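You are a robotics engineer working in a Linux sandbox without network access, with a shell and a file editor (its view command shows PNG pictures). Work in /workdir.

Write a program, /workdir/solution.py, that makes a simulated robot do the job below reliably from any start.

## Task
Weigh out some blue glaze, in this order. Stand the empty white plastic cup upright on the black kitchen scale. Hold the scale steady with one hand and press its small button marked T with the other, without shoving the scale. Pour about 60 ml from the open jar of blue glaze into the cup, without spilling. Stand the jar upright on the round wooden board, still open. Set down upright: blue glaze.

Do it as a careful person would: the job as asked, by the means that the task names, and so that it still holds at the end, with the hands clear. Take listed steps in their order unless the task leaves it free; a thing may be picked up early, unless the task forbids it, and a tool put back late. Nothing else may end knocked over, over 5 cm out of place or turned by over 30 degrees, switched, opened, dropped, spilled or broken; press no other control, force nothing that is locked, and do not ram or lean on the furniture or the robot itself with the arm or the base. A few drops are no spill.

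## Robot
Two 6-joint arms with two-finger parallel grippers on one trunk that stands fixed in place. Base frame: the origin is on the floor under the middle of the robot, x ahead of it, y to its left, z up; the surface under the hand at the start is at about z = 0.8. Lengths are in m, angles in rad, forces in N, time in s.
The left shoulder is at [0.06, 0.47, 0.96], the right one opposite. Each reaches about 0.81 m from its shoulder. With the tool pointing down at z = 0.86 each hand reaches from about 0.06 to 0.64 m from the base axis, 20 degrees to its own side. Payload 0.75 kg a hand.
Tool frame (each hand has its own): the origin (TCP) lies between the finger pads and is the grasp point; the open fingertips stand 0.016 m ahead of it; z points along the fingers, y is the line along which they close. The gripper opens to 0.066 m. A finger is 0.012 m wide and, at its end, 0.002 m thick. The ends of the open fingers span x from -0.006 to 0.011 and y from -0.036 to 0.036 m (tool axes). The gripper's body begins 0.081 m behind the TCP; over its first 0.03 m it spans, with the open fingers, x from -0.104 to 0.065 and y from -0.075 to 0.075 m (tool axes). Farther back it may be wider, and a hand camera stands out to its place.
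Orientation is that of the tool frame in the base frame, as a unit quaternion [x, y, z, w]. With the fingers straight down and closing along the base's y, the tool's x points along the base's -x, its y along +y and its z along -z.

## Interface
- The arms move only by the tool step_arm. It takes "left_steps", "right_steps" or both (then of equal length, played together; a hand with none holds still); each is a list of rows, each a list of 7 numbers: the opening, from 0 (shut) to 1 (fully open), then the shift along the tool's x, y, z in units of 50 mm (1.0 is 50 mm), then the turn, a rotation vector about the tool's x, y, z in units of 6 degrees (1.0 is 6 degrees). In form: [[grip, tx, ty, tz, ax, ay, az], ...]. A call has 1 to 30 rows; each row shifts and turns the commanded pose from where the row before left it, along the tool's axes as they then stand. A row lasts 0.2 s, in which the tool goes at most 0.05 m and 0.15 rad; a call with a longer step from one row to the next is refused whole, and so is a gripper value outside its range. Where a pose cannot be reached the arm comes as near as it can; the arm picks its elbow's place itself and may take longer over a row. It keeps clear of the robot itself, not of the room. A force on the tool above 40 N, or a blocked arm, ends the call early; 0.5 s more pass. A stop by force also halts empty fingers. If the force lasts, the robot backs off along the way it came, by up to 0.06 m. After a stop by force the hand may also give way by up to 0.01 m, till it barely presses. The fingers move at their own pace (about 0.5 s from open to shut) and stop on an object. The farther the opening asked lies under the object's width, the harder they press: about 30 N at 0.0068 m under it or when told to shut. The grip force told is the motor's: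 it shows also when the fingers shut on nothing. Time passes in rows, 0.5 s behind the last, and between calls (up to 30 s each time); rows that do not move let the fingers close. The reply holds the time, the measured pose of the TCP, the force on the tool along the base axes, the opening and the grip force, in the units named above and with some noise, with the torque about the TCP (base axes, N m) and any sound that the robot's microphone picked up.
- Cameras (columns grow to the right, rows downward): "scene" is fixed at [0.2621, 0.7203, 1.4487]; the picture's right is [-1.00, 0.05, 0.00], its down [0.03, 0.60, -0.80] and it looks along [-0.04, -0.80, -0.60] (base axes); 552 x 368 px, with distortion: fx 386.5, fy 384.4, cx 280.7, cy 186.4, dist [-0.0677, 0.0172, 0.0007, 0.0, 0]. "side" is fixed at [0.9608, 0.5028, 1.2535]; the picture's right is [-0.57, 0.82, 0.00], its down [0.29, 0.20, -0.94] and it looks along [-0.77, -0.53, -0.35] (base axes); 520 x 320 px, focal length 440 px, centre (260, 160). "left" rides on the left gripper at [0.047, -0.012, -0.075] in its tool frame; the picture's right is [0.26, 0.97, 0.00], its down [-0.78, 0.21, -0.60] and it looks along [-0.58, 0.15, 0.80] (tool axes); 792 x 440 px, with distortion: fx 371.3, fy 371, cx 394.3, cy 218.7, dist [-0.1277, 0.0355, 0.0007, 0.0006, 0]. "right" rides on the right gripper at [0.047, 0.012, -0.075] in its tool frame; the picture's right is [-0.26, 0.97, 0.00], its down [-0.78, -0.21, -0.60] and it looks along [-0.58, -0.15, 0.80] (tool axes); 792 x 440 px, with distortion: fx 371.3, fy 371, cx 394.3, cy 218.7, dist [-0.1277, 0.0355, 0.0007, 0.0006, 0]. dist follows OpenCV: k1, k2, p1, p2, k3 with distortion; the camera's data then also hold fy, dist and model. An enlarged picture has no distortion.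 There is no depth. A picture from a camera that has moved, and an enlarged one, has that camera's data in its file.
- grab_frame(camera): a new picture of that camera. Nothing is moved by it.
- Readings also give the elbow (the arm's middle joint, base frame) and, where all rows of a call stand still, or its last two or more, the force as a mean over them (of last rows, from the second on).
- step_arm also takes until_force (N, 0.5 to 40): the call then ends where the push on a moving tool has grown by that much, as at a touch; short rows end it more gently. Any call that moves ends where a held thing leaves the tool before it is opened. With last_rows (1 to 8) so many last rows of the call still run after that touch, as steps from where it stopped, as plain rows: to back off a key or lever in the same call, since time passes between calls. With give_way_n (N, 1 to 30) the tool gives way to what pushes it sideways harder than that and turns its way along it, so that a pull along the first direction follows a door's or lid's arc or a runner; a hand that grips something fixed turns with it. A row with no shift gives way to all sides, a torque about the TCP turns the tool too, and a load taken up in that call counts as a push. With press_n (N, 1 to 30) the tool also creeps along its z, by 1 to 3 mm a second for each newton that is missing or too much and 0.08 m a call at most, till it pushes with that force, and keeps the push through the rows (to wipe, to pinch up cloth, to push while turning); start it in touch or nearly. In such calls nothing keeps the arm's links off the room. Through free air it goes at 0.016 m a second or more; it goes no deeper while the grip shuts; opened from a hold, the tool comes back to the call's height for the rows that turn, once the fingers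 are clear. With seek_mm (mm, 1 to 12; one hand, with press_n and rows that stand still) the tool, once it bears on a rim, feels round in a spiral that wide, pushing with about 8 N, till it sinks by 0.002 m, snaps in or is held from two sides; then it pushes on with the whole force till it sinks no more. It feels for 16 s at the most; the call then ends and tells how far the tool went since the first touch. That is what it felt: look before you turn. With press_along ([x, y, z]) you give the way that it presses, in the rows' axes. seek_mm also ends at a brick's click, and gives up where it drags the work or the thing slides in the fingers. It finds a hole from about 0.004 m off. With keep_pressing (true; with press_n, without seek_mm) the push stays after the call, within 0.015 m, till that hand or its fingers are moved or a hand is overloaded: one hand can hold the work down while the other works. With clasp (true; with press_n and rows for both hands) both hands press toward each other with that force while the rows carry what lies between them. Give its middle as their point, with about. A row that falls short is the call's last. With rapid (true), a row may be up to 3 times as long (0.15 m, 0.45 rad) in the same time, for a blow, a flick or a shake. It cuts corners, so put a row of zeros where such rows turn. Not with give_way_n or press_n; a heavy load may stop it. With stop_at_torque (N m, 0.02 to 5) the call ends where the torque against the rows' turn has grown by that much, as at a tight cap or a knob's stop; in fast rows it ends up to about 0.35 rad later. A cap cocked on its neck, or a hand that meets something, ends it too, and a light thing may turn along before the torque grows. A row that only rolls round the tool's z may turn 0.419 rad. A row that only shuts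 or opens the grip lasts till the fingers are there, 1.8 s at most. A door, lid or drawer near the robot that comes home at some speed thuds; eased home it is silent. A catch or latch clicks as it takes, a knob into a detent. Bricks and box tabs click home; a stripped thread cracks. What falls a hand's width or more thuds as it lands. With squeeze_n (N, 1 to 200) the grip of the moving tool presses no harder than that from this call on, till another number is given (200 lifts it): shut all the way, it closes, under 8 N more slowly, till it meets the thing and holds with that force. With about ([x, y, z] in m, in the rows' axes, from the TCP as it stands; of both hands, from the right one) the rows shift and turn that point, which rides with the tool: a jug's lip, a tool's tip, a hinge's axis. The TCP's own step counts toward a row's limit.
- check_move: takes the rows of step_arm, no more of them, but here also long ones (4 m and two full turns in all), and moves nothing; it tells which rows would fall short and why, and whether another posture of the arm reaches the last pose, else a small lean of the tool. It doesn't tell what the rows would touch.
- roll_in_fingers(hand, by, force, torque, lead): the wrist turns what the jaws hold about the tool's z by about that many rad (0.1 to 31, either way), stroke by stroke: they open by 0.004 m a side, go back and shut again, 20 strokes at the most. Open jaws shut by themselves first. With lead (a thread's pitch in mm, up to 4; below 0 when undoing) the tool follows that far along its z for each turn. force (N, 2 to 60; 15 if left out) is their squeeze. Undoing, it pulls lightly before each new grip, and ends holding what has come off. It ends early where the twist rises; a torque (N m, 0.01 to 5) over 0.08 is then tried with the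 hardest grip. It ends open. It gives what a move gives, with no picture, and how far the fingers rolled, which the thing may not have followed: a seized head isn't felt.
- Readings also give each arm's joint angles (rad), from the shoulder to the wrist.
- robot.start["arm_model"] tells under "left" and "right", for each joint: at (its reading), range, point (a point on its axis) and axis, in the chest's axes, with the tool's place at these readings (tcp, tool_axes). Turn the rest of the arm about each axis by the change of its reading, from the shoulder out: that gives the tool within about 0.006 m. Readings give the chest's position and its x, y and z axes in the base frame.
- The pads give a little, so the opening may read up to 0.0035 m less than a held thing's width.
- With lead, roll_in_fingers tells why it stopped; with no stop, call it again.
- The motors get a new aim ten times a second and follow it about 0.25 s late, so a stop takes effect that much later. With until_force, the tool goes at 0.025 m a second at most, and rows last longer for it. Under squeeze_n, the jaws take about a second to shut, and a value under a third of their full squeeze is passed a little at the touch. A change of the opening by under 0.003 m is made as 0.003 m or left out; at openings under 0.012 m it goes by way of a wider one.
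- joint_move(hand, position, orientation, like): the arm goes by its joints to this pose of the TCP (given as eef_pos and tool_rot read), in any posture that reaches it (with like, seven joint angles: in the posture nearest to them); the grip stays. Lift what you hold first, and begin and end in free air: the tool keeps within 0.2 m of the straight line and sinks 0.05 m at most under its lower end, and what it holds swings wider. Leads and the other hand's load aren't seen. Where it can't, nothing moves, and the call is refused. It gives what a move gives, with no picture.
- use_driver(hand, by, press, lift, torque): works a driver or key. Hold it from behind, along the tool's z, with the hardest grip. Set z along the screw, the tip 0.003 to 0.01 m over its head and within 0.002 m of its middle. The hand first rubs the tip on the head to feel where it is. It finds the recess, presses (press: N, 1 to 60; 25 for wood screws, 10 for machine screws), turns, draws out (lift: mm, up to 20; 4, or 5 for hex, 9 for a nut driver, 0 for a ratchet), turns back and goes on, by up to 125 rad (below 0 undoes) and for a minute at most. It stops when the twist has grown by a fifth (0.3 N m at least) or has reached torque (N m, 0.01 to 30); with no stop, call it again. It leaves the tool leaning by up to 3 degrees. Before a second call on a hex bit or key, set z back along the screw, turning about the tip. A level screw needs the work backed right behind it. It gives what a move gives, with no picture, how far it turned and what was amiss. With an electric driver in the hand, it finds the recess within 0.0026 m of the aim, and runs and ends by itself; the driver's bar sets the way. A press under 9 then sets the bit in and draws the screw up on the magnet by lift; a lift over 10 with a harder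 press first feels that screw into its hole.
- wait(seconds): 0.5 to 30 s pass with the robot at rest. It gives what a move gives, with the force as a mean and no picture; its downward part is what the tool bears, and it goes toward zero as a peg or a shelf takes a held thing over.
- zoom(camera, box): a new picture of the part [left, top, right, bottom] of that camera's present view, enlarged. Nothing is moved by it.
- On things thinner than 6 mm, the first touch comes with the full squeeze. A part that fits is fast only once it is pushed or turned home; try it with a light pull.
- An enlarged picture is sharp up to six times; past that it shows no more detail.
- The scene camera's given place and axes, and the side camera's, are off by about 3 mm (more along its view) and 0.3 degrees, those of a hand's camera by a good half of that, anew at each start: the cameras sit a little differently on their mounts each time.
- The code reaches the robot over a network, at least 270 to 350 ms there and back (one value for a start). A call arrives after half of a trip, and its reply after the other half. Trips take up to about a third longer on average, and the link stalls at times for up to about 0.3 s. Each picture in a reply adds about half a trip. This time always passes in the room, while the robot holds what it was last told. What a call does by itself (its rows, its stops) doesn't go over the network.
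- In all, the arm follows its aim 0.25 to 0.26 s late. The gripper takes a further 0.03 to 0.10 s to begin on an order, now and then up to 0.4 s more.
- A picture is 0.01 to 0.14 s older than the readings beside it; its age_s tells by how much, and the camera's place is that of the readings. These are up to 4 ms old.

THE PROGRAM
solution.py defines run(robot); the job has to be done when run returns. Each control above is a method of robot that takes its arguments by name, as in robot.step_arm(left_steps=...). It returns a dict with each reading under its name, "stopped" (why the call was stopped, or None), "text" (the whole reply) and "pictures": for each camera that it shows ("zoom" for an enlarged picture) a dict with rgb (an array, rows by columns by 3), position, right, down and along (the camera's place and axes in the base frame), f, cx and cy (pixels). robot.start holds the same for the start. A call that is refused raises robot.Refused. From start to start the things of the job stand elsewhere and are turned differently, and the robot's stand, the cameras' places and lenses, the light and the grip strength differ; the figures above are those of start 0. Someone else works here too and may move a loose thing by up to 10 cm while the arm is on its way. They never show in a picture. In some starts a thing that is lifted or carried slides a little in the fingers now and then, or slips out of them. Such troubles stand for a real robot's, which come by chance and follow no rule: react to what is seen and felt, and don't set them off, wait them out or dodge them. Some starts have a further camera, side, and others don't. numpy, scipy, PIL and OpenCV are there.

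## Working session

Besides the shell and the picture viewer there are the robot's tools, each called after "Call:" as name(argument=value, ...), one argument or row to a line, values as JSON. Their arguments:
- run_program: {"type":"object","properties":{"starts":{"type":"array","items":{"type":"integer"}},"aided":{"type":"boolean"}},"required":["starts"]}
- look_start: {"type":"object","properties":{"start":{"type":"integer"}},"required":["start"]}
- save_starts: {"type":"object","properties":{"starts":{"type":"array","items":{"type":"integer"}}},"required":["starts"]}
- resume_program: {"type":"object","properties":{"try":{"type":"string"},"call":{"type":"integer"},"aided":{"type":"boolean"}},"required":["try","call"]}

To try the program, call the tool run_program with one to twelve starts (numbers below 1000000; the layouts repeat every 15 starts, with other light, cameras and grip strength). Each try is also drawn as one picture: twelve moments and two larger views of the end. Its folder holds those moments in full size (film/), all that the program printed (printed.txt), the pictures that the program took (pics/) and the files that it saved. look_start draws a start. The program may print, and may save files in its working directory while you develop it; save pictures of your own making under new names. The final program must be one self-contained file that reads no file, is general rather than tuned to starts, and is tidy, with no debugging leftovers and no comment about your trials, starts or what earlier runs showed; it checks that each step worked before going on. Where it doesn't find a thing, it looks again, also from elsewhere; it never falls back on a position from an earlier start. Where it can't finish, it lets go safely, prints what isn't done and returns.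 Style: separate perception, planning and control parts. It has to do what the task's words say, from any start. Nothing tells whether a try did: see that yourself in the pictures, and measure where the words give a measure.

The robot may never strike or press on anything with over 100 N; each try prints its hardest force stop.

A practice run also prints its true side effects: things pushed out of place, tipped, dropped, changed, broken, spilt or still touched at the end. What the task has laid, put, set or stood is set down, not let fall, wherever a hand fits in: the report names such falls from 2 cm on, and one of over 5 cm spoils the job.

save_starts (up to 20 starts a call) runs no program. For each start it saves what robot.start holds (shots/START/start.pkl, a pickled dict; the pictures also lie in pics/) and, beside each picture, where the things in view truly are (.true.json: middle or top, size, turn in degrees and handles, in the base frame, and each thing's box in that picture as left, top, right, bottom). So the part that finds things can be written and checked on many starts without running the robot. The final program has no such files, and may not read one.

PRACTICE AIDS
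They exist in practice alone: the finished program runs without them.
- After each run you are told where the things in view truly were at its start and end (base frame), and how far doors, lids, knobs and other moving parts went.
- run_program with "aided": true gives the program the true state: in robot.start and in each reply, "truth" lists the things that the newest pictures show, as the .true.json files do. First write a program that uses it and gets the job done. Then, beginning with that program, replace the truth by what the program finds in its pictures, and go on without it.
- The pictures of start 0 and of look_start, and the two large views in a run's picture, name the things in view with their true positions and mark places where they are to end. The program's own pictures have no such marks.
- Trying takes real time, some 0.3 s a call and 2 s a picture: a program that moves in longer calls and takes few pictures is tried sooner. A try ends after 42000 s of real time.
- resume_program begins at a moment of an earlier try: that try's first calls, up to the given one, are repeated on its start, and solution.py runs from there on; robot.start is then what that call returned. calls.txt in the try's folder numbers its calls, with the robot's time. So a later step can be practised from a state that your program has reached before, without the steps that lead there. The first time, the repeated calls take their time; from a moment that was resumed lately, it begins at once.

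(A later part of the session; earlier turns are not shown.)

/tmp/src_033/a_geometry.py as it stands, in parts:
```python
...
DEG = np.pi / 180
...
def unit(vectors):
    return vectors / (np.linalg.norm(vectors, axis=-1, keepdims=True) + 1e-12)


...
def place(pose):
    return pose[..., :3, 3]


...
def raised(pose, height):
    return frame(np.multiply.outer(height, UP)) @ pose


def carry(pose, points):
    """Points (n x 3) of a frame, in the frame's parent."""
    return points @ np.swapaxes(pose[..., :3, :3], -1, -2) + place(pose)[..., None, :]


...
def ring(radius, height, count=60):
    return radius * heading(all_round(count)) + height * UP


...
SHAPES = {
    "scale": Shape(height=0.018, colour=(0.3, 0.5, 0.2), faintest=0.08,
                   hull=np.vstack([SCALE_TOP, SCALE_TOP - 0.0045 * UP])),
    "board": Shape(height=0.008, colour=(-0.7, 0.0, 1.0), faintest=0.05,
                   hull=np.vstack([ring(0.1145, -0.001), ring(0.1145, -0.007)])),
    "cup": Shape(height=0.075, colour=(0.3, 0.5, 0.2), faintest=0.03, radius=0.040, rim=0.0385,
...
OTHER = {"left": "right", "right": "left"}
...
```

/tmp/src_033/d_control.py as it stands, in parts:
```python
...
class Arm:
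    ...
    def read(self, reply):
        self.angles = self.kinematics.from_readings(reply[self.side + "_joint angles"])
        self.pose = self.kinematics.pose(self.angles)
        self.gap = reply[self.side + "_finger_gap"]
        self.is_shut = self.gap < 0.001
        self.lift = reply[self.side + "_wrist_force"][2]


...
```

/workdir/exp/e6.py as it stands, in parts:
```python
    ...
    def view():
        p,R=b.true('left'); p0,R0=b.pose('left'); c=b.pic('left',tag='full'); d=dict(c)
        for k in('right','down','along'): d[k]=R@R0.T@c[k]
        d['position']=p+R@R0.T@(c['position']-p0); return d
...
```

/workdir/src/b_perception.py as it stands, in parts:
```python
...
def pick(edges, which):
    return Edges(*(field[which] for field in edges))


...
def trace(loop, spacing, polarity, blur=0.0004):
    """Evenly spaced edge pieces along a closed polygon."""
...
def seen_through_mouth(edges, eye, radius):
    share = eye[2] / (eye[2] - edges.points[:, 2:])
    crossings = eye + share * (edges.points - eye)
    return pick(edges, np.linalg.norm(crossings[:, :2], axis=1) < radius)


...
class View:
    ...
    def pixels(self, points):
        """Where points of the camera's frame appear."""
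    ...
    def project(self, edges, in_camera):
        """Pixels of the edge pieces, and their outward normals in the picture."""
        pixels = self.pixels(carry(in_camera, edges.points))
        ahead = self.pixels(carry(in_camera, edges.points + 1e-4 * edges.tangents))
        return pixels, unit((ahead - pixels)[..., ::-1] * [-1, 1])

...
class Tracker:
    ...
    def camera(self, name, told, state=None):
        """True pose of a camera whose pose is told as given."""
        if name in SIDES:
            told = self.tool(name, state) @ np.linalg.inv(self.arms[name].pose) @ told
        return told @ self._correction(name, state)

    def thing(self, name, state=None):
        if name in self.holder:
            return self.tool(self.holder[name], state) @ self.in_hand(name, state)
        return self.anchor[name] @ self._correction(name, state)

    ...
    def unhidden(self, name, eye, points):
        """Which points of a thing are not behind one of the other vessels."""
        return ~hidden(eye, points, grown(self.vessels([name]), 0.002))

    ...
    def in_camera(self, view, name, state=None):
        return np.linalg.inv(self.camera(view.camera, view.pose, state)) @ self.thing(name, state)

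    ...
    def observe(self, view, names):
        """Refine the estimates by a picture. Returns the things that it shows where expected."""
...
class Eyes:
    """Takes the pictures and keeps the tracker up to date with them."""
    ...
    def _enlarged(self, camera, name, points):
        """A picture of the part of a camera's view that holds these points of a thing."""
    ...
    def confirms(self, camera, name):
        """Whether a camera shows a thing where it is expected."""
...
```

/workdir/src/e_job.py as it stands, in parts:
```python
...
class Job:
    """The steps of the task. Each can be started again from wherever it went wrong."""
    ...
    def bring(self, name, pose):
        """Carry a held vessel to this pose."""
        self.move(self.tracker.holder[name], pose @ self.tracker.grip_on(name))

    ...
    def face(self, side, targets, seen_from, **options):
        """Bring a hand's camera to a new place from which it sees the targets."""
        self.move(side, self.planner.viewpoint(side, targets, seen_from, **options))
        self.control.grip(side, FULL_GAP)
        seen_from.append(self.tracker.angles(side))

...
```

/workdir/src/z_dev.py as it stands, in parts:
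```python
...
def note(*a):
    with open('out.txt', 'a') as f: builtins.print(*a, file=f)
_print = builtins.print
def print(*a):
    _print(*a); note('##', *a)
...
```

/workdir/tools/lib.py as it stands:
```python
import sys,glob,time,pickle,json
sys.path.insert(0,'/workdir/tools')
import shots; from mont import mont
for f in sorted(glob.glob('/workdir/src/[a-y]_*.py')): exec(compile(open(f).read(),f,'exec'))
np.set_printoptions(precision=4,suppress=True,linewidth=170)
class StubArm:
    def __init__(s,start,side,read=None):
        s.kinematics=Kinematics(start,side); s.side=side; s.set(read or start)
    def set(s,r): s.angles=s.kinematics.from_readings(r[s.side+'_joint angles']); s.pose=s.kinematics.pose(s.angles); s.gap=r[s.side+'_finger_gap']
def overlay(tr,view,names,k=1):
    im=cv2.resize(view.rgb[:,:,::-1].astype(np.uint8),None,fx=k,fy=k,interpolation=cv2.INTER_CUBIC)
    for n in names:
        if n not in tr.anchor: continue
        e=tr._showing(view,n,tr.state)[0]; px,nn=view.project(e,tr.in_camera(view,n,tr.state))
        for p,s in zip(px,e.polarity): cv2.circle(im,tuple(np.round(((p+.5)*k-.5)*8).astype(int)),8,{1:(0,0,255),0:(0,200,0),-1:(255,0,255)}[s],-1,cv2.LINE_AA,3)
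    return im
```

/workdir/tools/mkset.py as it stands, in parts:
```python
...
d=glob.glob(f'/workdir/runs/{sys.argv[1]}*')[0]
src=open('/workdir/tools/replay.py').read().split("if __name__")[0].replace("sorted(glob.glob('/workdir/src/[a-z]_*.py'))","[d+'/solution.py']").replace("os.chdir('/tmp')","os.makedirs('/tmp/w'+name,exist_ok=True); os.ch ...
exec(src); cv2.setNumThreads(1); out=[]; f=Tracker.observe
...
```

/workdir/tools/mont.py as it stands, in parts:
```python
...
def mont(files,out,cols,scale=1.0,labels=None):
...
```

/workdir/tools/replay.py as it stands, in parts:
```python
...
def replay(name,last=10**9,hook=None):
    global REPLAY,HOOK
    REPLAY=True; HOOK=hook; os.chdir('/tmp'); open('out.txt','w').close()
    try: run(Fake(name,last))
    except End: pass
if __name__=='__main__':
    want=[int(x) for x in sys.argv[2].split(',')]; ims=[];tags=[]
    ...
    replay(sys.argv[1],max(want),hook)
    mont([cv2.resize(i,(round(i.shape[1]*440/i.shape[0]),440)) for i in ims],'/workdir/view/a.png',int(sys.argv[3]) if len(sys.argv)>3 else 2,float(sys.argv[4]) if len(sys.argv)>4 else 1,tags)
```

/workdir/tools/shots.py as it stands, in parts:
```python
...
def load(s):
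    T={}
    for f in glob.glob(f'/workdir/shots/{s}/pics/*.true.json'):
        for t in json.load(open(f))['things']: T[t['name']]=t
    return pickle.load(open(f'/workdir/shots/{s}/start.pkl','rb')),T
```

Call:
run_program(
  starts=[30015,90019,2300],
  aided=true,
)

```text
start 30015: the program ran to its end; ended at 687 s after 409 calls; force stops 0; side effects: none; picture: runs/034_start30015/film.png
truly, at the start (base frame, m): mixing cup middle [0.329, 0.288, 0.838], turned 23.0 degrees; scale pan top [0.366, -0.018, 0.818], turned 91.0 degrees; scale middle [0.384, -0.018, 0.809], turned 91.0 degrees; scale tare button middle [0.469, 0.039, 0.819], slid to -0.0 (shut 0.0, open 0.002); blue glaze jar middle [0.428, -0.179, 0.841], turned -179.0 degrees; wooden bat middle [0.359, -0.376, 0.804], turned -176.0 degrees; large ball of soft clay middle [0.6, 0.06, 0.834]
truly, at the end (base frame, m): mixing cup middle [0.365, -0.021, 0.856], turned -47.0 degrees; scale pan top [0.366, -0.018, 0.818], turned 91.0 degrees; scale middle [0.384, -0.018, 0.809], turned 91.0 degrees; scale tare button middle [0.469, 0.039, 0.819], slid to -0.0 (shut 0.0, open 0.002); blue glaze jar middle [0.36, -0.374, 0.849], turned 125.0 degrees; wooden bat middle [0.359, -0.376, 0.804], turned -176.0 degrees; blue glaze jar lid middle [0.35, -0.56, 0.807], turned -90.0 degrees; rolling pin middle [0.535, -0.34, 0.828], turned -90.0 degrees; cordless drill middle [0.608, 0.399, 0.893], turned 10.0 degrees; water bowl middle [0.37, 0.68, 0.831], turned -90.0 degrees; drill trigger middle [0.637, 0.404, 0.915], slid to -0.0 (shut 0.0, open 0.008); drill clutch ring middle [0.663, 0.408, 0.958], turned to 320.4 degrees (shut 0.0, open 320.0); wheel speed dial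 middle [0.52, 0.622, 0.854], turned to 0.0 degrees (shut 0.0, open 240.0)
truly, parts that move: scale tare button slides from 0 (shut) to 2 (open) mm: -0 at the start, -0 to 1.4 on the way, -0 at the end; drill trigger slides from 0 (shut) to 8 (open) mm: -0 at the start, -0 to -0 on the way, -0 at the end; drill clutch ring turns from 0 (shut) to 320 (open) degrees: 320.4 at the start, 320.4 to 320.4 on the way, 320.4 at the end; drill chuck with its bit turns from 0 (shut) to 90 (open) degrees: 0 at the start, 0 to 0 on the way, 0 at the end; wheel speed dial turns from 0 (shut) to 240 (open) degrees: 0 at the start, 0 to 0 on the way, 0 at the end; drill direction selector slides from -4 (shut) to 4 (open) mm: 4 at the start, 4 to 4 on the way, 4 at the end
Setback: the jar has slid in the fingers.
Setback: the jar has slid in the fingers.
Done: the scale shows 59 g of glaze.

start 90019: the program ran to its end; ended at 587 s after 359 calls; force stops 0; side effects: none; picture: runs/034_start90019/film.png
truly, at the start (base frame, m): mixing cup middle [0.301, 0.17, 0.838], turned 102.0 degrees; scale pan top [0.323, -0.028, 0.818], turned 90.0 degrees; scale middle [0.341, -0.028, 0.809], turned 90.0 degrees; scale tare button middle [0.427, 0.028, 0.819], slid to -0.0 (shut 0.0, open 0.002); blue glaze jar middle [0.257, -0.173, 0.841], turned -6.0 degrees; wooden bat middle [0.325, -0.36, 0.804], turned -90.0 degrees; large ball of soft clay middle [0.55, 0.06, 0.834]; rolling pin middle [0.485, -0.34, 0.828], turned -90.0 degrees; wooden rib middle [0.53, 0.222, 0.803], turned -20.0 degrees; small ball of soft clay middle [0.56, -0.055, 0.831]; clay board middle [0.555, 0.0, 0.806], turned -88.0 degrees; cut-out clay disc middle [0.58, -0.33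, 0.809], turned -90.0 degrees; cut-out clay disc middle [0.6, -0.31, 0.809], turned -90.0 degrees; scrap dish middle [0.6, -0.33, 0.818], turned -90.0 degrees
truly, at the end (base frame, m): mixing cup middle [0.32, -0.03, 0.856], turned 50.0 degrees; scale pan top [0.323, -0.028, 0.818], turned 91.0 degrees; scale middle [0.341, -0.028, 0.809], turned 91.0 degrees; scale tare button middle [0.427, 0.028, 0.819], slid to -0.0 (shut 0.0, open 0.002); blue glaze jar middle [0.324, -0.363, 0.849], turned -44.0 degrees; wooden bat middle [0.325, -0.36, 0.804], turned -90.0 degrees; blue glaze jar lid middle [0.3, -0.56, 0.807], turned -90.0 degrees; rolling pin middle [0.485, -0.34, 0.828], turned -90.0 degrees; cordless drill middle [0.558, 0.399, 0.893], turned 10.0 degrees; drill trigger middle [0.587, 0.404, 0.915], slid to -0.0 (shut 0.0, open 0.008); drill clutch ring middle [0.613, 0.408, 0.958], turned to 320.4 degrees (shut 0.0, open 320.0); wheel speed dial middle [0.47, 0.622, 0.854], turned to 0.0 degrees (shut 0.0, open 240.0); water bowl middle [0.32, 0.68, 0.831], turned -90.0 degrees; wooden rib middle [0.53, 0.222, 0.803], turned -20.0 degrees; drill chuck with its bit middle [0.65, 0.415, 0.958], turned to 0.0 degrees (shut 0.0, open 90.0); cut-out clay disc middle [0.58, -0.33, 0.809], turned -90.0 degrees
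truly, parts that move: scale tare button slides from 0 (shut) to 2 (open) mm: -0 at the start, -0 to 2 on the way, -0 at the end; drill trigger slides from 0 (shut) to 8 (open) mm: -0 at the start, -0 to -0 on the way, -0 at the end; drill clutch ring turns from 0 (shut) to 320 (open) degrees: 320.4 at the start, 320.4 to 320.4 on the way, 320.4 at the end; drill chuck with its bit turns from 0 (shut) to 90 (open) degrees: 0 at the start, 0 to 0 on the way, 0 at the end; wheel speed dial turns from 0 (shut) to 240 (open) degrees: 0 at the start, 0 to 0 on the way, 0 at the end; drill direction selector slides from -4 (shut) to 4 (open) mm: 4 at the start, 4 to 4 on the way, 4 at the end
Setback: the jar has slid in the fingers.
Setback: the jar has slid in the fingers.
Done: the scale shows 62 g of glaze.

start 2300: the program ran to its end; ended at 644 s after 406 calls; force stops 0; side effects: none; picture: runs/034_start2300/film.png
truly, at the start (base frame, m): mixing cup middle [0.288, 0.227, 0.838], turned 9.0 degrees; scale pan top [0.33, 0.018, 0.818], turned 66.0 degrees; scale middle [0.346, 0.011, 0.809], turned 66.0 degrees; scale tare button middle [0.447, 0.027, 0.819], slid to -0.0 (shut 0.0, open 0.002); blue glaze jar middle [0.438, -0.181, 0.841], turned 72.0 degrees; wooden bat middle [0.359, -0.38, 0.804], turned -83.0 degrees; rolling pin middle [0.535, -0.34, 0.828], turned -90.0 degrees; small ball of soft clay middle [0.61, -0.055, 0.831]; large ball of soft clay middle [0.6, 0.06, 0.834]; wooden rib middle [0.58, 0.222, 0.803], turned -20.0 degrees; clay board middle [0.605, 0.0, 0.806], turned -88.0 degrees; cut-out clay disc middle [0.63, -0.33, 0.809], turned -90.0 degrees
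truly, at the end (base frame, m): mixing cup middle [0.335, 0.014, 0.856], turned 33.0 degrees; scale pan top [0.33, 0.018, 0.818], turned 66.0 degrees; scale middle [0.346, 0.011, 0.809], turned 66.0 degrees; scale tare button middle [0.447, 0.027, 0.819], slid to -0.0 (shut 0.0, open 0.002); blue glaze jar middle [0.364, -0.383, 0.849], turned -15.0 degrees; wooden bat middle [0.359, -0.38, 0.804], turned -83.0 degrees; blue glaze jar lid middle [0.35, -0.56, 0.807], turned -90.0 degrees; rolling pin middle [0.535, -0.34, 0.828], turned -90.0 degrees; cordless drill middle [0.608, 0.399, 0.893], turned 10.0 degrees
truly, parts that move: scale tare button slides from 0 (shut) to 2 (open) mm: -0 at the start, -0 to 2 on the way, -0 at the end; drill direction selector slides from -4 (shut) to 4 (open) mm: 4 at the start, 4 to 4 on the way, 4 at the end; drill trigger slides from 0 (shut) to 8 (open) mm: -0 at the start, -0 to -0 on the way, -0 at the end; wheel speed dial turns from 0 (shut) to 240 (open) degrees: 0 at the start, 0 to 0 on the way, 0 at the end; drill clutch ring turns from 0 (shut) to 320 (open) degrees: 320.4 at the start, 320.4 to 320.4 on the way, 320.4 at the end; turntable platter turns from 0 (shut) to 90 (open) degrees: -0 at the start, -0 to -0 on the way, -0 at the end; drill chuck with its bit turns from 0 (shut) to 90 (open) degrees: 0 at the start, 0 to 0 on the way, 0 at the end
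Setback: the jar has slid in the fingers.
Setback: the jar has slid in the fingers.
Done: the scale shows 60 g of glaze.
```

```bash
cd /workdir; python3 tools/summ.py 034; for d in runs/034*; do echo $d; grep -n -A6 "injected shallow grip cup" $d/out.txt | cut -c1-200; grep -E "OWN cup|ADOPTED|##" $d/out.txt | cut -c1-200; done
```

```text
034_start2300 52.6:4 55.8:20 59.1:37 0.4:53 47.4:53 48.6:53 49.1:53 49.8:53 50.5:53 51.6:53 52.4:53 53.2:53 54.3:53 55.3:53 56.2:53 57.0:53 58.0:53 59.2:53 59.9:53 61.0:53 62.1:54 62.9:56 63.2:59 0.2:60 | lip 7.0 tilterr 10.0
     left True off (1.2 -1.4 6.1) -3.2 6.0 12.8
     right True off (0.3 -0.2 -1.8) 5.4 5.2 6.1 5.5 8.6 12.6
     left True off (-0.0 0.1 -1.7) 5.0 6.2 4.8 4.5 7.4 c 8.4
     right True off (0.9 3.6 0.7) 4.9 4.0 4.3 5.2 6.9 10.6
     right True off (1.9 2.1 0.8) 6.5 5.0 4.5 5.1 8.5 9.6 13.3
     right True off (1.6 1.5 1.0) 5.6 6.3 5.8 6.5 9.9 14.6
     ## injected shallow grip cup
     ## injected shallow grip jar
     ## Setback: the jar has slid in the fingers.
     ## Setback: the jar has slid in the fingers.
034_start30015 51.1:2 54.3:15 57.9:34 0.0:49 47.8:49 49.6:49 51.6:49 53.3:49 54.8:49 56.1:49 58.0:49 59.7:49 60.9:51 62.2:54 63.2:58 0.3:59 | lip 6.0 tilterr 12.0
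     left True off (0.6 -2.1 4.7) -6.5 10.5 12.2 15.2 17.5
     right True off (0.4 0.3 -0.6) -5.1 6.4 5.8 6.6 12.1 15.7
     left True off (0.4 -0.6 1.1) -5.1 3.7 6.0 7.3 c 9.0
     right True off (1.1 1.9 -2.9) 5.2 5.0 5.1 5.0 4.3 6.7 9.9 12.7
     right True off (0.9 2.1 1.9) -7.8 4.2 5.3 5.0 10.8
     right True off (0.4 2.5 -3.1) 5.7 6.5 7.4 5.9 7.0 7.9 15.4
     ## injected shallow grip cup
     ## injected shallow grip jar
     ## Setback: the jar has slid in the fingers.
     ## Setback: the jar has slid in the fingers.
034_start90019 53.7:12 57.0:29 0.1:46 47.5:46 49.5:46 51.6:46 53.7:46 55.7:46 57.5:46 59.5:46 61.5:49 63.1:56 64.2:60 0.3:62 | lip 6.0 tilterr 12.0
     left True off (-0.1 -0.9 5.0) -7.7 3.2 6.6 6.1 9.5
     right True off (1.1 0.7 2.1) 5.2 5.3 5.2 7.5 9.3 12.3
     left True off (-0.9 -0.4 -4.4) -0.2 3.9 4.4 5.1 5.4 6.9 c 10.1
     right True off (1.3 -1.0 -0.0) 3.9 4.0 5.4 3.9 8.9 15.5
     right True off (0.1 -0.3 2.6) -0.8 4.5 5.2 12.4
     right True off (-0.2 -1.7 5.3) 5.8 8.6 12.7 16.3
     ## injected shallow grip cup
     ## injected shallow grip jar
     ## Setback: the jar has slid in the fingers.
     ## Setback: the jar has slid in the fingers.
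runs/034_start2300
62:## injected shallow grip cup
63-[50 t=139.3] grip left 0.016 -> 0.0163
64-[51 t=140.8] reach left (303 260 887) lean 6 err (1.2 0.3 -1.7) F -10.5 other 1.9 gap 0.0163
65-[52 t=142.4] grip left 0 -> 0.0026
66-[53 t=144.0] grip left 0 -> 0.0022
67-[54 t=146.1] reach left (305 260 917) lean 6 err (-0.1 -0.6 -0.5) F -10.7 other 0.8 gap 0.0022
68-[55] OWN cup score 0.77 middle 11.1 shift (0.0 0.3 -11.0) turn (1.3 1.0 0.1) depth 11 before (1 -3 14) tilt 1/1 after (2 -3 3) tilt 2/1 gap 0.0022 ADOPTED
## injected shallow grip cup
[55] OWN cup score 0.77 middle 11.1 shift (0.0 0.3 -11.0) turn (1.3 1.0 0.1) depth 11 before (1 -3 14) tilt 1/1 after (2 -3 3) tilt 2/1 gap 0.0022 ADOPTED
[59] OWN cup score 0.75 middle 2.9 shift (0.2 1.6 -2.1) turn (0.4 0.0 0.3) depth 12 before (-2 -3 4) tilt 1/1 after (-2 -3 4) tilt 1/1 gap 0.0022
## injected shallow grip jar
[127] OWN jar score 0.68 middle 17.3 shift (-1.5 -0.9 -14.7) turn (-2.2 12.1 -2.8) depth 11 before (-7 1 19) tilt 1/11 after (-0 -7 5) tilt 12/11 gap 0.0038 ADOPTED
## Setback: the jar has slid in the fingers.
## Setback: the jar has slid in the fingers.
## Done: the scale shows 60 g of glaze.
runs/034_start30015
70:## injected shallow grip cup
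71-[57 t=137.6] grip left 0.016 -> 0.0156
72-[58 t=139.1] reach left (292 277 886) lean 6 err (-0.2 -0.5 -1.8) F -10.9 other -1.3 gap 0.0156
73-[59 t=140.8] grip left 0 -> 0.0021
74-[60 t=141.8] grip left 0 -> 0.0021
75-[61 t=143.8] reach left (293 276 916) lean 6 err (-0.4 -0.7 -0.6) F -9.7 other 0.2 gap 0.0021
76-[62] OWN cup score 0.83 middle 15.3 shift (0.8 3.1 -15.0) turn (-0.2 1.0 0.4) depth 9 before (0 -1 16) tilt 0/1 after (-1 2 1) tilt 1/1 gap 0.0021 ADOPTED
## injected shallow grip cup
[62] OWN cup score 0.83 middle 15.3 shift (0.8 3.1 -15.0) turn (-0.2 1.0 0.4) depth 9 before (0 -1 16) tilt 0/1 after (-1 2 1) tilt 1/1 gap 0.0021 ADOPTED
[67] OWN cup score 0.87 middle 5.2 shift (-1.2 1.3 -4.6) turn (-1.3 2.0 0.4) depth 10 before (3 -1 9) tilt 0/1 after (3 -1 9) tilt 0/1 gap 0.0021
## injected shallow grip jar
[140] OWN jar score 0.74 middle 19.7 shift (-1.6 2.5 -17.1) turn (2.0 12.6 3.2) depth 10 before (5 -12 16) tilt 1/13 after (1 -2 0) tilt 12/13 gap 0.003 ADOPTED
## Setback: the jar has slid in the fingers.
## Setback: the jar has slid in the fingers.
## Done: the scale shows 59 g of glaze.
runs/034_start90019
68:## injected shallow grip cup
69-[56 t=136.8] grip left 0.016 -> 0.0157
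70-[57 t=138.3] reach left (262 170 886) lean 6 err (-0.7 -0.5 -2.3) F -9.8 other 0.7 gap 0.0157
71-[58 t=140.4] grip left 0 -> 0.0038
72-[59 t=142.0] grip left 0 -> 0.0035
73-[60 t=144.1] reach left (262 169 916) lean 5 err (-0.5 -0.3 -2.3) F -9.5 other 1.1 gap 0.0035
74-[61] OWN cup score 0.85 middle 12.7 shift (0.4 -0.0 -12.7) turn (0.2 0.7 0.1) depth 10 before (2 4 13) tilt 0/1 after (2 5 0) tilt 1/1 gap 0.0035 ADOPTED
## injected shallow grip cup
[61] OWN cup score 0.85 middle 12.7 shift (0.4 -0.0 -12.7) turn (0.2 0.7 0.1) depth 10 before (2 4 13) tilt 0/1 after (2 5 0) tilt 1/1 gap 0.0035 ADOPTED
[65] OWN cup score 0.82 middle 5.1 shift (-0.8 0.8 -4.5) turn (0.7 2.1 0.2) depth 11 before (3 1 6) tilt 0/2 after (3 1 6) tilt 0/2 gap 0.0032
## injected shallow grip jar
[135] OWN jar score 0.78 middle 24.7 shift (-2.8 -1.1 -23.0) turn (-2.4 10.1 0.4) depth 4 before (-5 9 22) tilt 0/12 after (3 2 -0) tilt 10/12 gap 0.0035 ADOPTED
## Setback: the jar has slid in the fingers.
## Setback: the jar has slid in the fingers.
[240] OWN jar score 0.65 middle 13.2 shift (0.1 4.7 -11.7) turn (-1.2 7.8 0.7) depth 13 before (5 7 15) tilt 1/8 after (5 1 4) tilt 8/8 gap 0.0024 ADOPTED
## Done: the scale shows 62 g of glaze.
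```

View /workdir/runs/034_start30015/film.png

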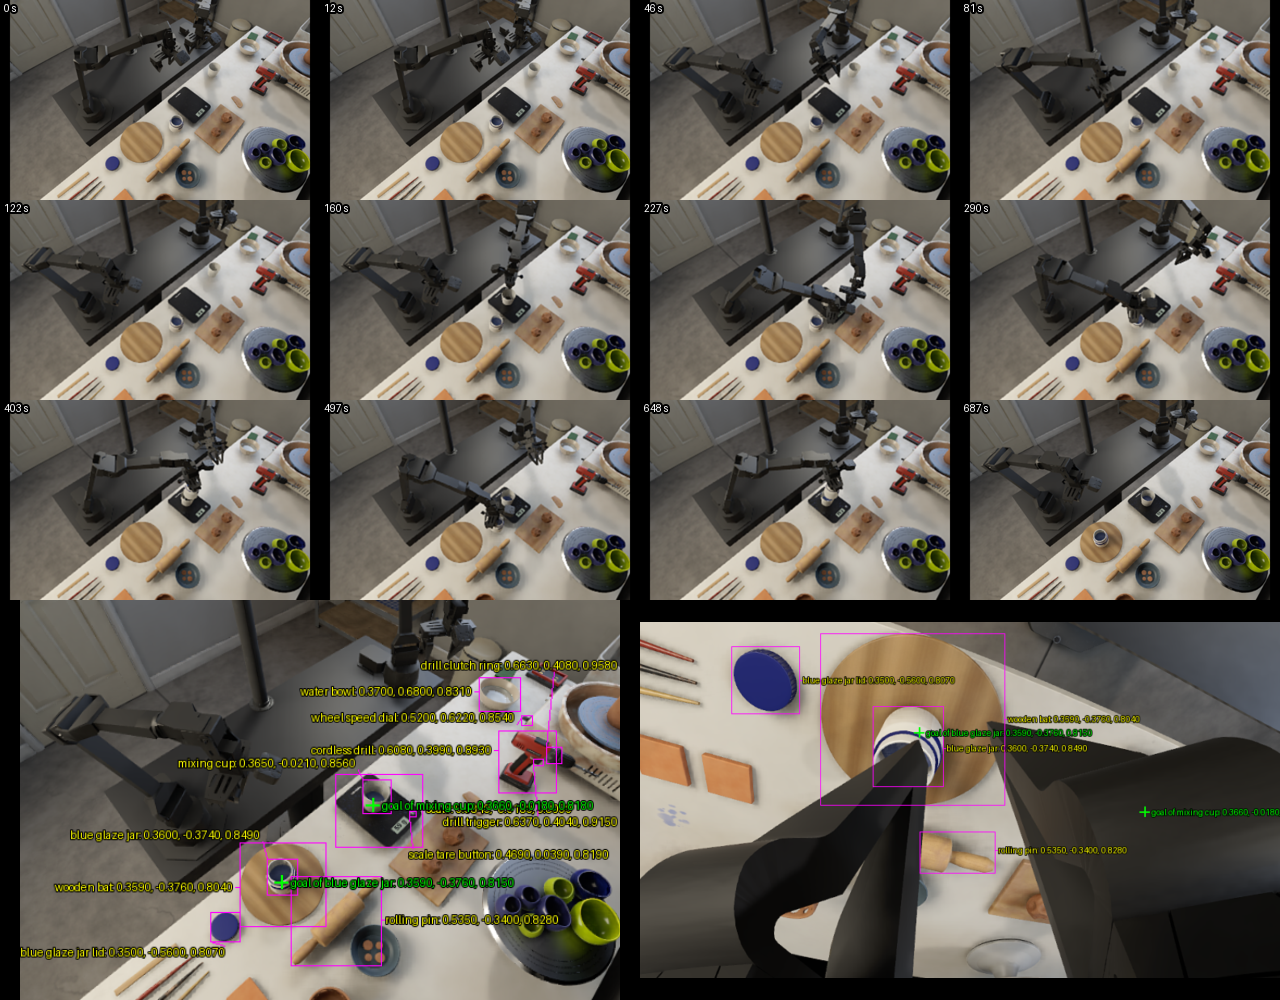

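```bash
cd /workdir; tail -60 runs/034_start2300/out.txt | cut -c1-170 | grep -n -E "grams|observe|tip_jar" | head -30
```

```text
1:[358 t=568.8] grams left 53
2:[359 t=573.6] tip_jar 60.8 -> 61.0 lip (5 -4 46)
3:[360 t=573.6] observe left scale 0.90(2 -6 -1) cup 0.73(4 -5 0) jar 0.71(3 -3 -0) tilt 61/61
5:[362 t=573.6] observe left scale 0.89(2 -6 -1) cup 0.73(4 -5 0) jar 0.73(3 -4 1) tilt 61/61
6:[363 t=573.6] observe leftZ scale 0.89(2 -6 -1)
7:[363 t=573.6] grams left 53
8:[364 t=578.3] tip_jar 62.0 -> 62.1 lip (4 -4 43)
9:[365 t=578.3] observe left scale 0.90(2 -6 -1) cup 0.72(4 -5 0) jar 0.77(3 -3 -0) tilt 62/62
11:[367 t=578.3] observe left scale 0.90(2 -6 -1) cup 0.74(3 -5 1) jar 0.74(3 -3 1) tilt 62/62
12:[368 t=578.3] observe leftZ scale 0.89(2 -6 -1)
13:[368 t=578.3] grams left 54
14:[369 t=583.3] tip_jar 62.8 -> 62.9 lip (4 -4 41)
15:[370 t=583.3] observe left scale 0.90(2 -6 -1) cup 0.71(4 -5 1) jar 0.75(3 -3 0) tilt 63/63
17:[372 t=583.3] observe left scale 0.89(2 -6 -1) cup 0.68(4 -5 1) jar 0.76(3 -3 0) tilt 63/63
18:[373 t=583.3] observe leftZ scale 0.89(2 -6 -1)
19:[373 t=583.3] grams left 56
20:[374 t=588.0] tip_jar 63.3 -> 63.2 lip (4 -4 41)
21:[375 t=588.0] observe left scale 0.90(2 -6 -1) cup 0.72(4 -5 1) jar 0.70(3 -3 0) tilt 63/63
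23:[377 t=588.0] observe left scale 0.89(2 -6 -1) cup 0.68(4 -5 1) jar 0.74(3 -3 1) tilt 63/63
24:[378 t=588.0] observe leftZ scale 0.89(2 -6 -1)
25:[378 t=588.0] grams left 59
26:[379 t=598.2] tip_jar 0.0 -> 0.2 lip (2 -4 128)
27:[380 t=598.2] observe leftZ scale 0.89(2 -6 -1)
28:[380 t=598.2] grams left 60
31:[382 t=604.7] observe sceneZ board 0.83(1 -6 0)
34:[386 t=617.3] observe sceneZ jar 0.74(-2 -2 2) tilt 2/1
35:[387 t=617.3] observe right board 0.74(1 -6 0)
43:[394 t=626.7] observe right 
44:[395 t=626.7] observe sceneZ board 0.80(1 -6 0)
48:[399 t=634.6] observe right board 0.87(-1 -5 0) jar 0.80(-1 -3 1)
```

```bash
cd /workdir; cat > /tmp/t49.py <<'EOF'
import sys
exec(open('/workdir/tools/replay.py').read().split("if __name__")[0])
def level(ml):
    z=np.linspace(0,0.072,721); r=0.030+(0.0385-0.030)*z/0.072; v=np.cumsum(np.pi*r**2*1e-4)*1e6
    i=np.searchsorted(v,ml); return r[i],z[i]-0.072
ims=[]
def hook(tr,view,names,ok):
    if SPY.n==int(sys.argv[2]):
        K=4; ic=tr.in_camera(view,'cup'); im=cv2.resize(view.rgb.astype(np.uint8),None,fx=K,fy=K,interpolation=cv2.INTER_CUBIC)
        px=(view.pixels(carry(ic,SHAPES['cup'].hull))+.5)*K-.5; lo=(px.min(0)-30).astype(int).clip(0); hi=(px.max(0)+30).astype(int)
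        ims.append(im[lo[1]:hi[1],lo[0]:hi[0]].copy())
        for ml,c in ((40,(255,0,0)),(60,(0,255,0)),(80,(255,255,0))):
            for p in (view.pixels(carry(ic,ring(*level(ml),90)))+.5)*K-.5: cv2.circle(im,tuple(int(round(x)) for x in p),1,c,-1)
        for p in (view.pixels(carry(ic,ring(.039,0,90)))+.5)*K-.5: cv2.circle(im,tuple(int(round(x)) for x in p),1,(255,0,255),-1)
        ims.append(im[lo[1]:hi[1],lo[0]:hi[0]])
replay(sys.argv[1],int(sys.argv[2]),hook)
mont(ims,'/workdir/view/a.png',2,1.3,['as seen','40 red 60 green 80 yellow'])
EOF
timeout 570 python3 /tmp/t49.py 034_start2300 375 | tail -3
```

```text
Setback: the jar has slid in the fingers.
Setback: the jar has slid in the fingers.
```

View /workdir/view/a.png

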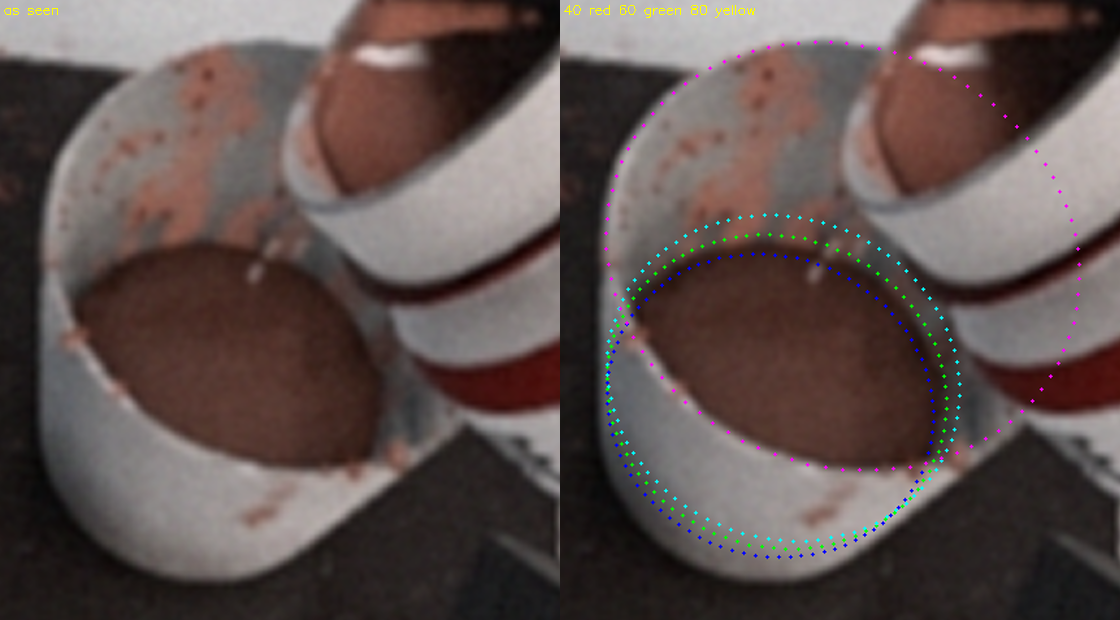

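```bash
cd /workdir; cat > /tmp/t50.py <<'EOF'
import sys,re
exec(open('/workdir/tools/replay.py').read().split("if __name__")[0])
res=[]; last={}
def hook(tr,view,names,ok):
    if 'jar' in tr.holder and 'cup' in ok and view.camera==OTHER[tr.holder['jar']] and view.distortion.any():
        ic=tr.in_camera(view,'cup'); eye=place(np.linalg.inv(ic)); best=[]
        for z in np.arange(-0.073,-0.04,0.0002):
            r=0.030+0.0085*(z+0.072)/0.072
            e=seen_through_mouth(trace(ring(r,z),0.001,1),eye,0.035)
            if len(e.points)<10: continue
            e=pick(e,tr.unhidden('cup',place(tr.camera(view.camera,view.pose)),carry(tr.thing('cup'),e.points)))
            if len(e.points)<10: continue
            px,n=view.project(e,ic); g=np.log(view.rgb[...,0]+10)
            s=lambda p: map_coordinates(g,[p[:,1],p[:,0]],order=1)
            best.append((np.median(s(px+n)-s(px-n)),z,len(px)))
        if best: last['z']=max(best)
_g=Eyes.grams
def g(s,c):
    r=_g(s,c)
    if r and 'z' in last:
        q,z,n=last.pop('z'); zz=np.arange(-0.072,z,1e-5); V=(np.pi*(0.030+0.0085*(zz+0.072)/0.072)**2*1e-5).sum()*1e6
        _print(sys.argv[1],'grams',r,'level mm %.1f'%((z+.075)*1e3),'ml %.1f'%V,'contrast %.2f'%q,n)
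    return r
Eyes.grams=g
replay(sys.argv[1],10**9,hook)
EOF
(timeout 570 python3 /tmp/t50.py 034_start2300 > /tmp/o1.txt & timeout 570 python3 /tmp/t50.py 034_start30015 > /tmp/o2.txt; wait); awk '!s[$3]++' /tmp/o1.txt;  awk '!s[$3]++' /tmp/o2.txt
```

```text
Setback: the jar has slid in the fingers.
034_start2300 grams 4 level mm 22.8 ml 60.5 contrast 0.09 21
034_start2300 grams 20 level mm 22.2 ml 58.5 contrast 0.10 17
034_start2300 grams 37 level mm 22.8 ml 60.5 contrast 0.07 20
034_start2300 grams 53 level mm 21.4 ml 55.9 contrast 0.16 10
034_start2300 grams 54 level mm 19.2 ml 48.8 contrast 0.56 55
034_start2300 grams 56 level mm 20.6 ml 53.3 contrast 0.57 57
034_start2300 grams 59 level mm 20.8 ml 54.0 contrast 0.63 55
Done: the scale shows 60 g of glaze.
Setback: the jar has slid in the fingers.
034_start30015 grams 2 level mm 8.2 ml 15.0 contrast 0.13 36
034_start30015 grams 15 level mm 3.6 ml 1.7 contrast 0.66 23
034_start30015 grams 34 level mm 10.2 ml 21.0 contrast 0.50 40
034_start30015 grams 49 level mm 18.2 ml 45.6 contrast 0.38 54
034_start30015 grams 51 level mm 18.2 ml 45.6 contrast 0.65 51
034_start30015 grams 54 level mm 19.0 ml 48.2 contrast 0.59 53
034_start30015 grams 58 level mm 20.2 ml 52.0 contrast 0.56 55
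Done: the scale shows 59 g of glaze.
```

```bash
cd /workdir; python3 - <<'EOF'
import pickle
D=pickle.load(open('runs/034_start2300/log.pkl','rb'))
for n,k,r in D['log'][::-1]:
    if isinstance(r,dict) and any(t['name']=='mixing cup' for t in r.get('truth',[])):
        for t in r['truth']:
            if t['name'] in('mixing cup','blue glaze jar'): print(t)
        break
EOF
ls runs/028_start90019; grep -rIl -i -E " ml" runs/*/*.txt | head; ls tools notes* 2>/dev/null; grep -n -i -E "dens|ml" tools/*.py | head
```

```text
{'name': 'mixing cup', 'centre': [0.335, 0.014, 0.856], 'size': [0.08, 0.078, 0.075], 'yaw': 33.0, 'tilt': 0, 'foot_top_z': [0.818, 0.893]}
{'name': 'blue glaze jar', 'centre': [0.364, -0.383, 0.849], 'size': [0.076, 0.076, 0.083], 'yaw': -15.0, 'tilt': 0, 'foot_top_z': [0.808, 0.891]}
calls.txt
film
film.png
pics
printed.txt
solution.py
tools:
after.py
build.sh
calfit.py
ed.py
evalset.py
geo.py
lib.py
lm.py
mkset.py
mont.py
own.py
pics.py
probe.py
raw.py
replay.py
shots.py
summ.py
tdet.py
tplan.py
truths.py
```

```bash
cd /workdir; cp /tmp/z_dev_plain2.py src/z_dev.py; cat >> src/z_dev.py <<'EOF'

# ---- level measurement
_pour = Job.pour; _LV = []
def _pour2(s):
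    for target in (12, 56, 88):
        s.ENOUGH = target; s.watched_from = []
        try: _pour(s)
        except Trouble as e: note('##', e)
        w = OTHER[s.tracker.holder['jar']]
        s.bring('jar', raised(s.taken_from['jar'], 0.05)); seen = []
        for k in range(4):
            s.face(w, carry(s.tracker.thing('cup'), ring(.06, 0, 8)), seen); s.eyes.confirms(w, 'cup')
            v = s.eyes._enlarged(w, 'cup', SHAPES['cup'].hull); s.tracker.observe(v, ['cup'])
            _LV.append(dict(g=s.poured, rgb=v.rgb.astype(np.uint8), f=v.focal, c=v.centre, ic=s.tracker.in_camera(v, 'cup')))
            pickle.dump(_LV, open('level.pkl', 'wb'))
Job.pour = _pour2
EOF
tools/build.sh
```

```text
1873 solution.py
```

Call:
run_program(
  starts=[2300],
  aided=true,
)

```text
start 2300: the program ran to its end; ended at 673 s after 376 calls; force stops 0; side effects: none; picture: runs/035_start2300/film.png
truly, at the start (base frame, m): mixing cup middle [0.288, 0.227, 0.838], turned 9.0 degrees; scale pan top [0.33, 0.018, 0.818], turned 66.0 degrees; scale middle [0.346, 0.011, 0.809], turned 66.0 degrees; scale tare button middle [0.447, 0.027, 0.819], slid to -0.0 (shut 0.0, open 0.002); blue glaze jar middle [0.438, -0.181, 0.841], turned 72.0 degrees; wooden bat middle [0.359, -0.38, 0.804], turned -83.0 degrees; rolling pin middle [0.535, -0.34, 0.828], turned -90.0 degrees; small ball of soft clay middle [0.61, -0.055, 0.831]; large ball of soft clay middle [0.6, 0.06, 0.834]; wooden rib middle [0.58, 0.222, 0.803], turned -20.0 degrees; clay board middle [0.605, 0.0, 0.806], turned -88.0 degrees; cut-out clay disc middle [0.63, -0.33, 0.809], turned -90.0 degrees
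truly, at the end (base frame, m): mixing cup middle [0.333, 0.014, 0.856], turned 31.0 degrees; scale pan top [0.33, 0.018, 0.818], turned 66.0 degrees; scale middle [0.346, 0.011, 0.809], turned 66.0 degrees; scale tare button middle [0.447, 0.027, 0.819], slid to -0.0 (shut 0.0, open 0.002); blue glaze jar middle [0.363, -0.383, 0.849], turned 27.0 degrees; wooden bat middle [0.359, -0.38, 0.804], turned -83.0 degrees; blue glaze jar lid middle [0.35, -0.56, 0.807], turned -90.0 degrees; rolling pin middle [0.535, -0.34, 0.828], turned -90.0 degrees; cordless drill middle [0.608, 0.399, 0.893], turned 10.0 degrees
truly, parts that move: scale tare button slides from 0 (shut) to 2 (open) mm: -0 at the start, -0 to 1.3 on the way, -0 at the end; drill direction selector slides from -4 (shut) to 4 (open) mm: 4 at the start, 4 to 4 on the way, 4 at the end; drill trigger slides from 0 (shut) to 8 (open) mm: -0 at the start, -0 to -0 on the way, -0 at the end; wheel speed dial turns from 0 (shut) to 240 (open) degrees: 0 at the start, 0 to 0 on the way, 0 at the end; drill clutch ring turns from 0 (shut) to 320 (open) degrees: 320.4 at the start, 320.4 to 320.4 on the way, 320.4 at the end; drill chuck with its bit turns from 0 (shut) to 90 (open) degrees: 0 at the start, 0 to 0 on the way, 0 at the end
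Not done as asked: 91 g of glaze are too much.
```

```bash
cd /workdir; cat > /tmp/t51.py <<'EOF'
import sys
exec(open('/workdir/tools/replay.py').read().split("if __name__")[0])
L=pickle.load(open('/workdir/runs/035_start2300/level.pkl','rb'))
ims=[];tags=[]
for e in L:
    px=carry(e['ic'],SHAPES['cup'].hull); px=px[:,:2]/px[:,2:]*e['f']+e['c']; m=(px.min(0)+px.max(0))/2
    im=cv2.getRectSubPix(e['rgb'],(400,400),tuple(map(float,m))); ims.append(im[...,::-1].copy()); eye=place(np.linalg.inv(e['ic']))
    tags.append(f"{e['g']} g zen {np.arccos(unit(eye)[2])/DEG:.0f}")
mont(ims,'/workdir/view/a.png',4,.9,tags)
EOF
python3 /tmp/t51.py
```

```text
(no output)
```

View /workdir/view/a.png

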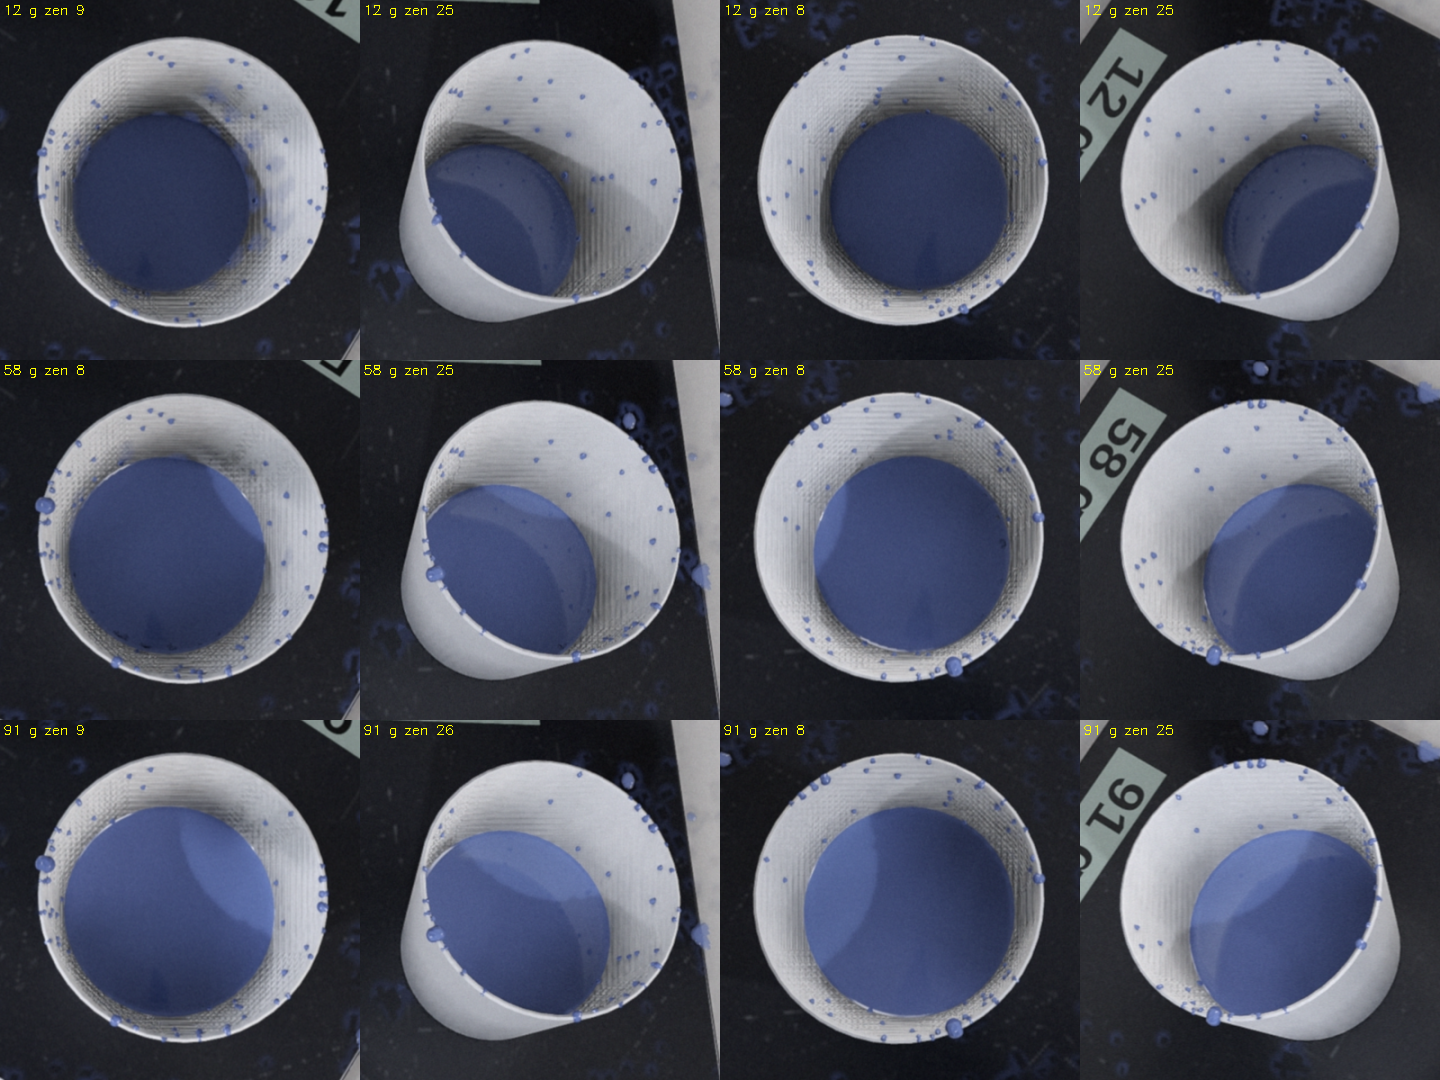

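```bash
cd /workdir; cat > /tmp/t52.py <<'EOF'
import sys
exec(open('/workdir/tools/replay.py').read().split("if __name__")[0])
L=pickle.load(open('/workdir/runs/035_start2300/level.pkl','rb'))
def P(e,X): p=carry(e['ic'],X); return p[:,:2]/p[:,2:]*e['f']+e['c']
out=[]
for g in (12,58,91):
    E=[e for e in L if e['g']==g]
    for e in E: f=e['rgb'].astype(np.float32); e['b']=cv2.GaussianBlur(np.log(f[...,2]+5)-np.log(f[...,0]+5),(0,0),.7); e['red']=cv2.GaussianBlur(f[...,0],(0,0),.7)
    for key,sg in (('b',1),('red',-1)):
        best=[]
        for r in np.arange(.028,.036,.0001):
            for z in np.arange(-.073,-.04,.0002):
                t=0
                for e in E:
                    eye=place(np.linalg.inv(e['ic'])); X=ring(r,z,60); sh=eye[2]/(eye[2]-z); ok=np.linalg.norm((eye+sh*(X-eye))[:,:2],axis=1)<.036
                    a,b=P(e,ring(r-.0003,z,60)[ok]),P(e,ring(r+.0003,z,60)[ok]); s=lambda p: map_coordinates(e[key],[p[:,1],p[:,0]],order=1)
                    t+=sg*np.mean(s(a)-s(b))
                best.append((t,r,z))
        t,r,z=max(best); print(g,key,'r %.1f level %.1f'%(r*1e3,(z+.075)*1e3)); out.append((g,key,r,z))
for key in ('b','red'):
    o=[x for x in out if x[1]==key]
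    for a,b in zip(o,o[1:]+o[:1]):
        V=np.pi/3*(a[2]**2+a[2]*b[2]+b[2]**2)*(b[3]-a[3])*1e6; print(key,a[0],b[0],'ml %.1f'%V,'g/ml %.3f'%((b[0]-a[0])/V))
EOF
timeout 570 python3 /tmp/t52.py
```

```text
12 b r 30.0 level 5.0
12 red r 32.4 level 12.0
58 b r 31.6 level 21.6
58 red r 33.3 level 17.8
91 b r 32.7 level 32.2
91 red r 32.5 level 32.6
b 12 58 ml 49.5 g/ml 0.930
b 58 91 ml 34.4 g/ml 0.959
b 91 12 ml -84.0 g/ml 0.940
red 12 58 ml 19.7 g/ml 2.339
red 58 91 ml 50.3 g/ml 0.656
red 91 12 ml -68.1 g/ml 1.159
```

```bash
cd /workdir; cp /tmp/z_dev_plain2.py src/z_dev.py; tools/build.sh final; cp solution.py /tmp/solution_036.py; rm -rf /tmp/src_036; cp -r src /tmp/src_036; python3 - <<'EOF'
import ast,re
s=open('solution.py').read(); t=ast.parse(s)
names=[n.name for n in ast.walk(t) if isinstance(n,(ast.FunctionDef,ast.ClassDef))]
names+=[x.id for n in ast.walk(t) if isinstance(n,ast.Assign) for tg in n.targets for x in ast.walk(tg) if isinstance(x,ast.Name)]
print('used once:',sorted({n for n in names if len(re.findall(r'\b'+re.escape(n)+r'\b',s))<2}))
print('max line',max(map(len,s.splitlines())))
EOF
grep -n -i -E "open\(|pickle|truth|print\(|import |TODO|debug" solution.py
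```

```text
1758 solution.py
used once: ['run']
max line 100
9:import itertools
10:from collections import namedtuple
12:import cv2
13:import numpy as np
14:from scipy.ndimage import map_coordinates
15:from scipy.spatial.transform import Rotation
1736:            print(f"Setback: {trouble}.")
1753:            print(f"Not done ({trouble}): " + "; ".join(title for title, _ in steps[index:]) + ".")
1756:        print(f"Not done as asked: {job.poured} g of glaze are too much.")
1758:        print(f"Done: the scale shows {job.poured} g of glaze.")
```

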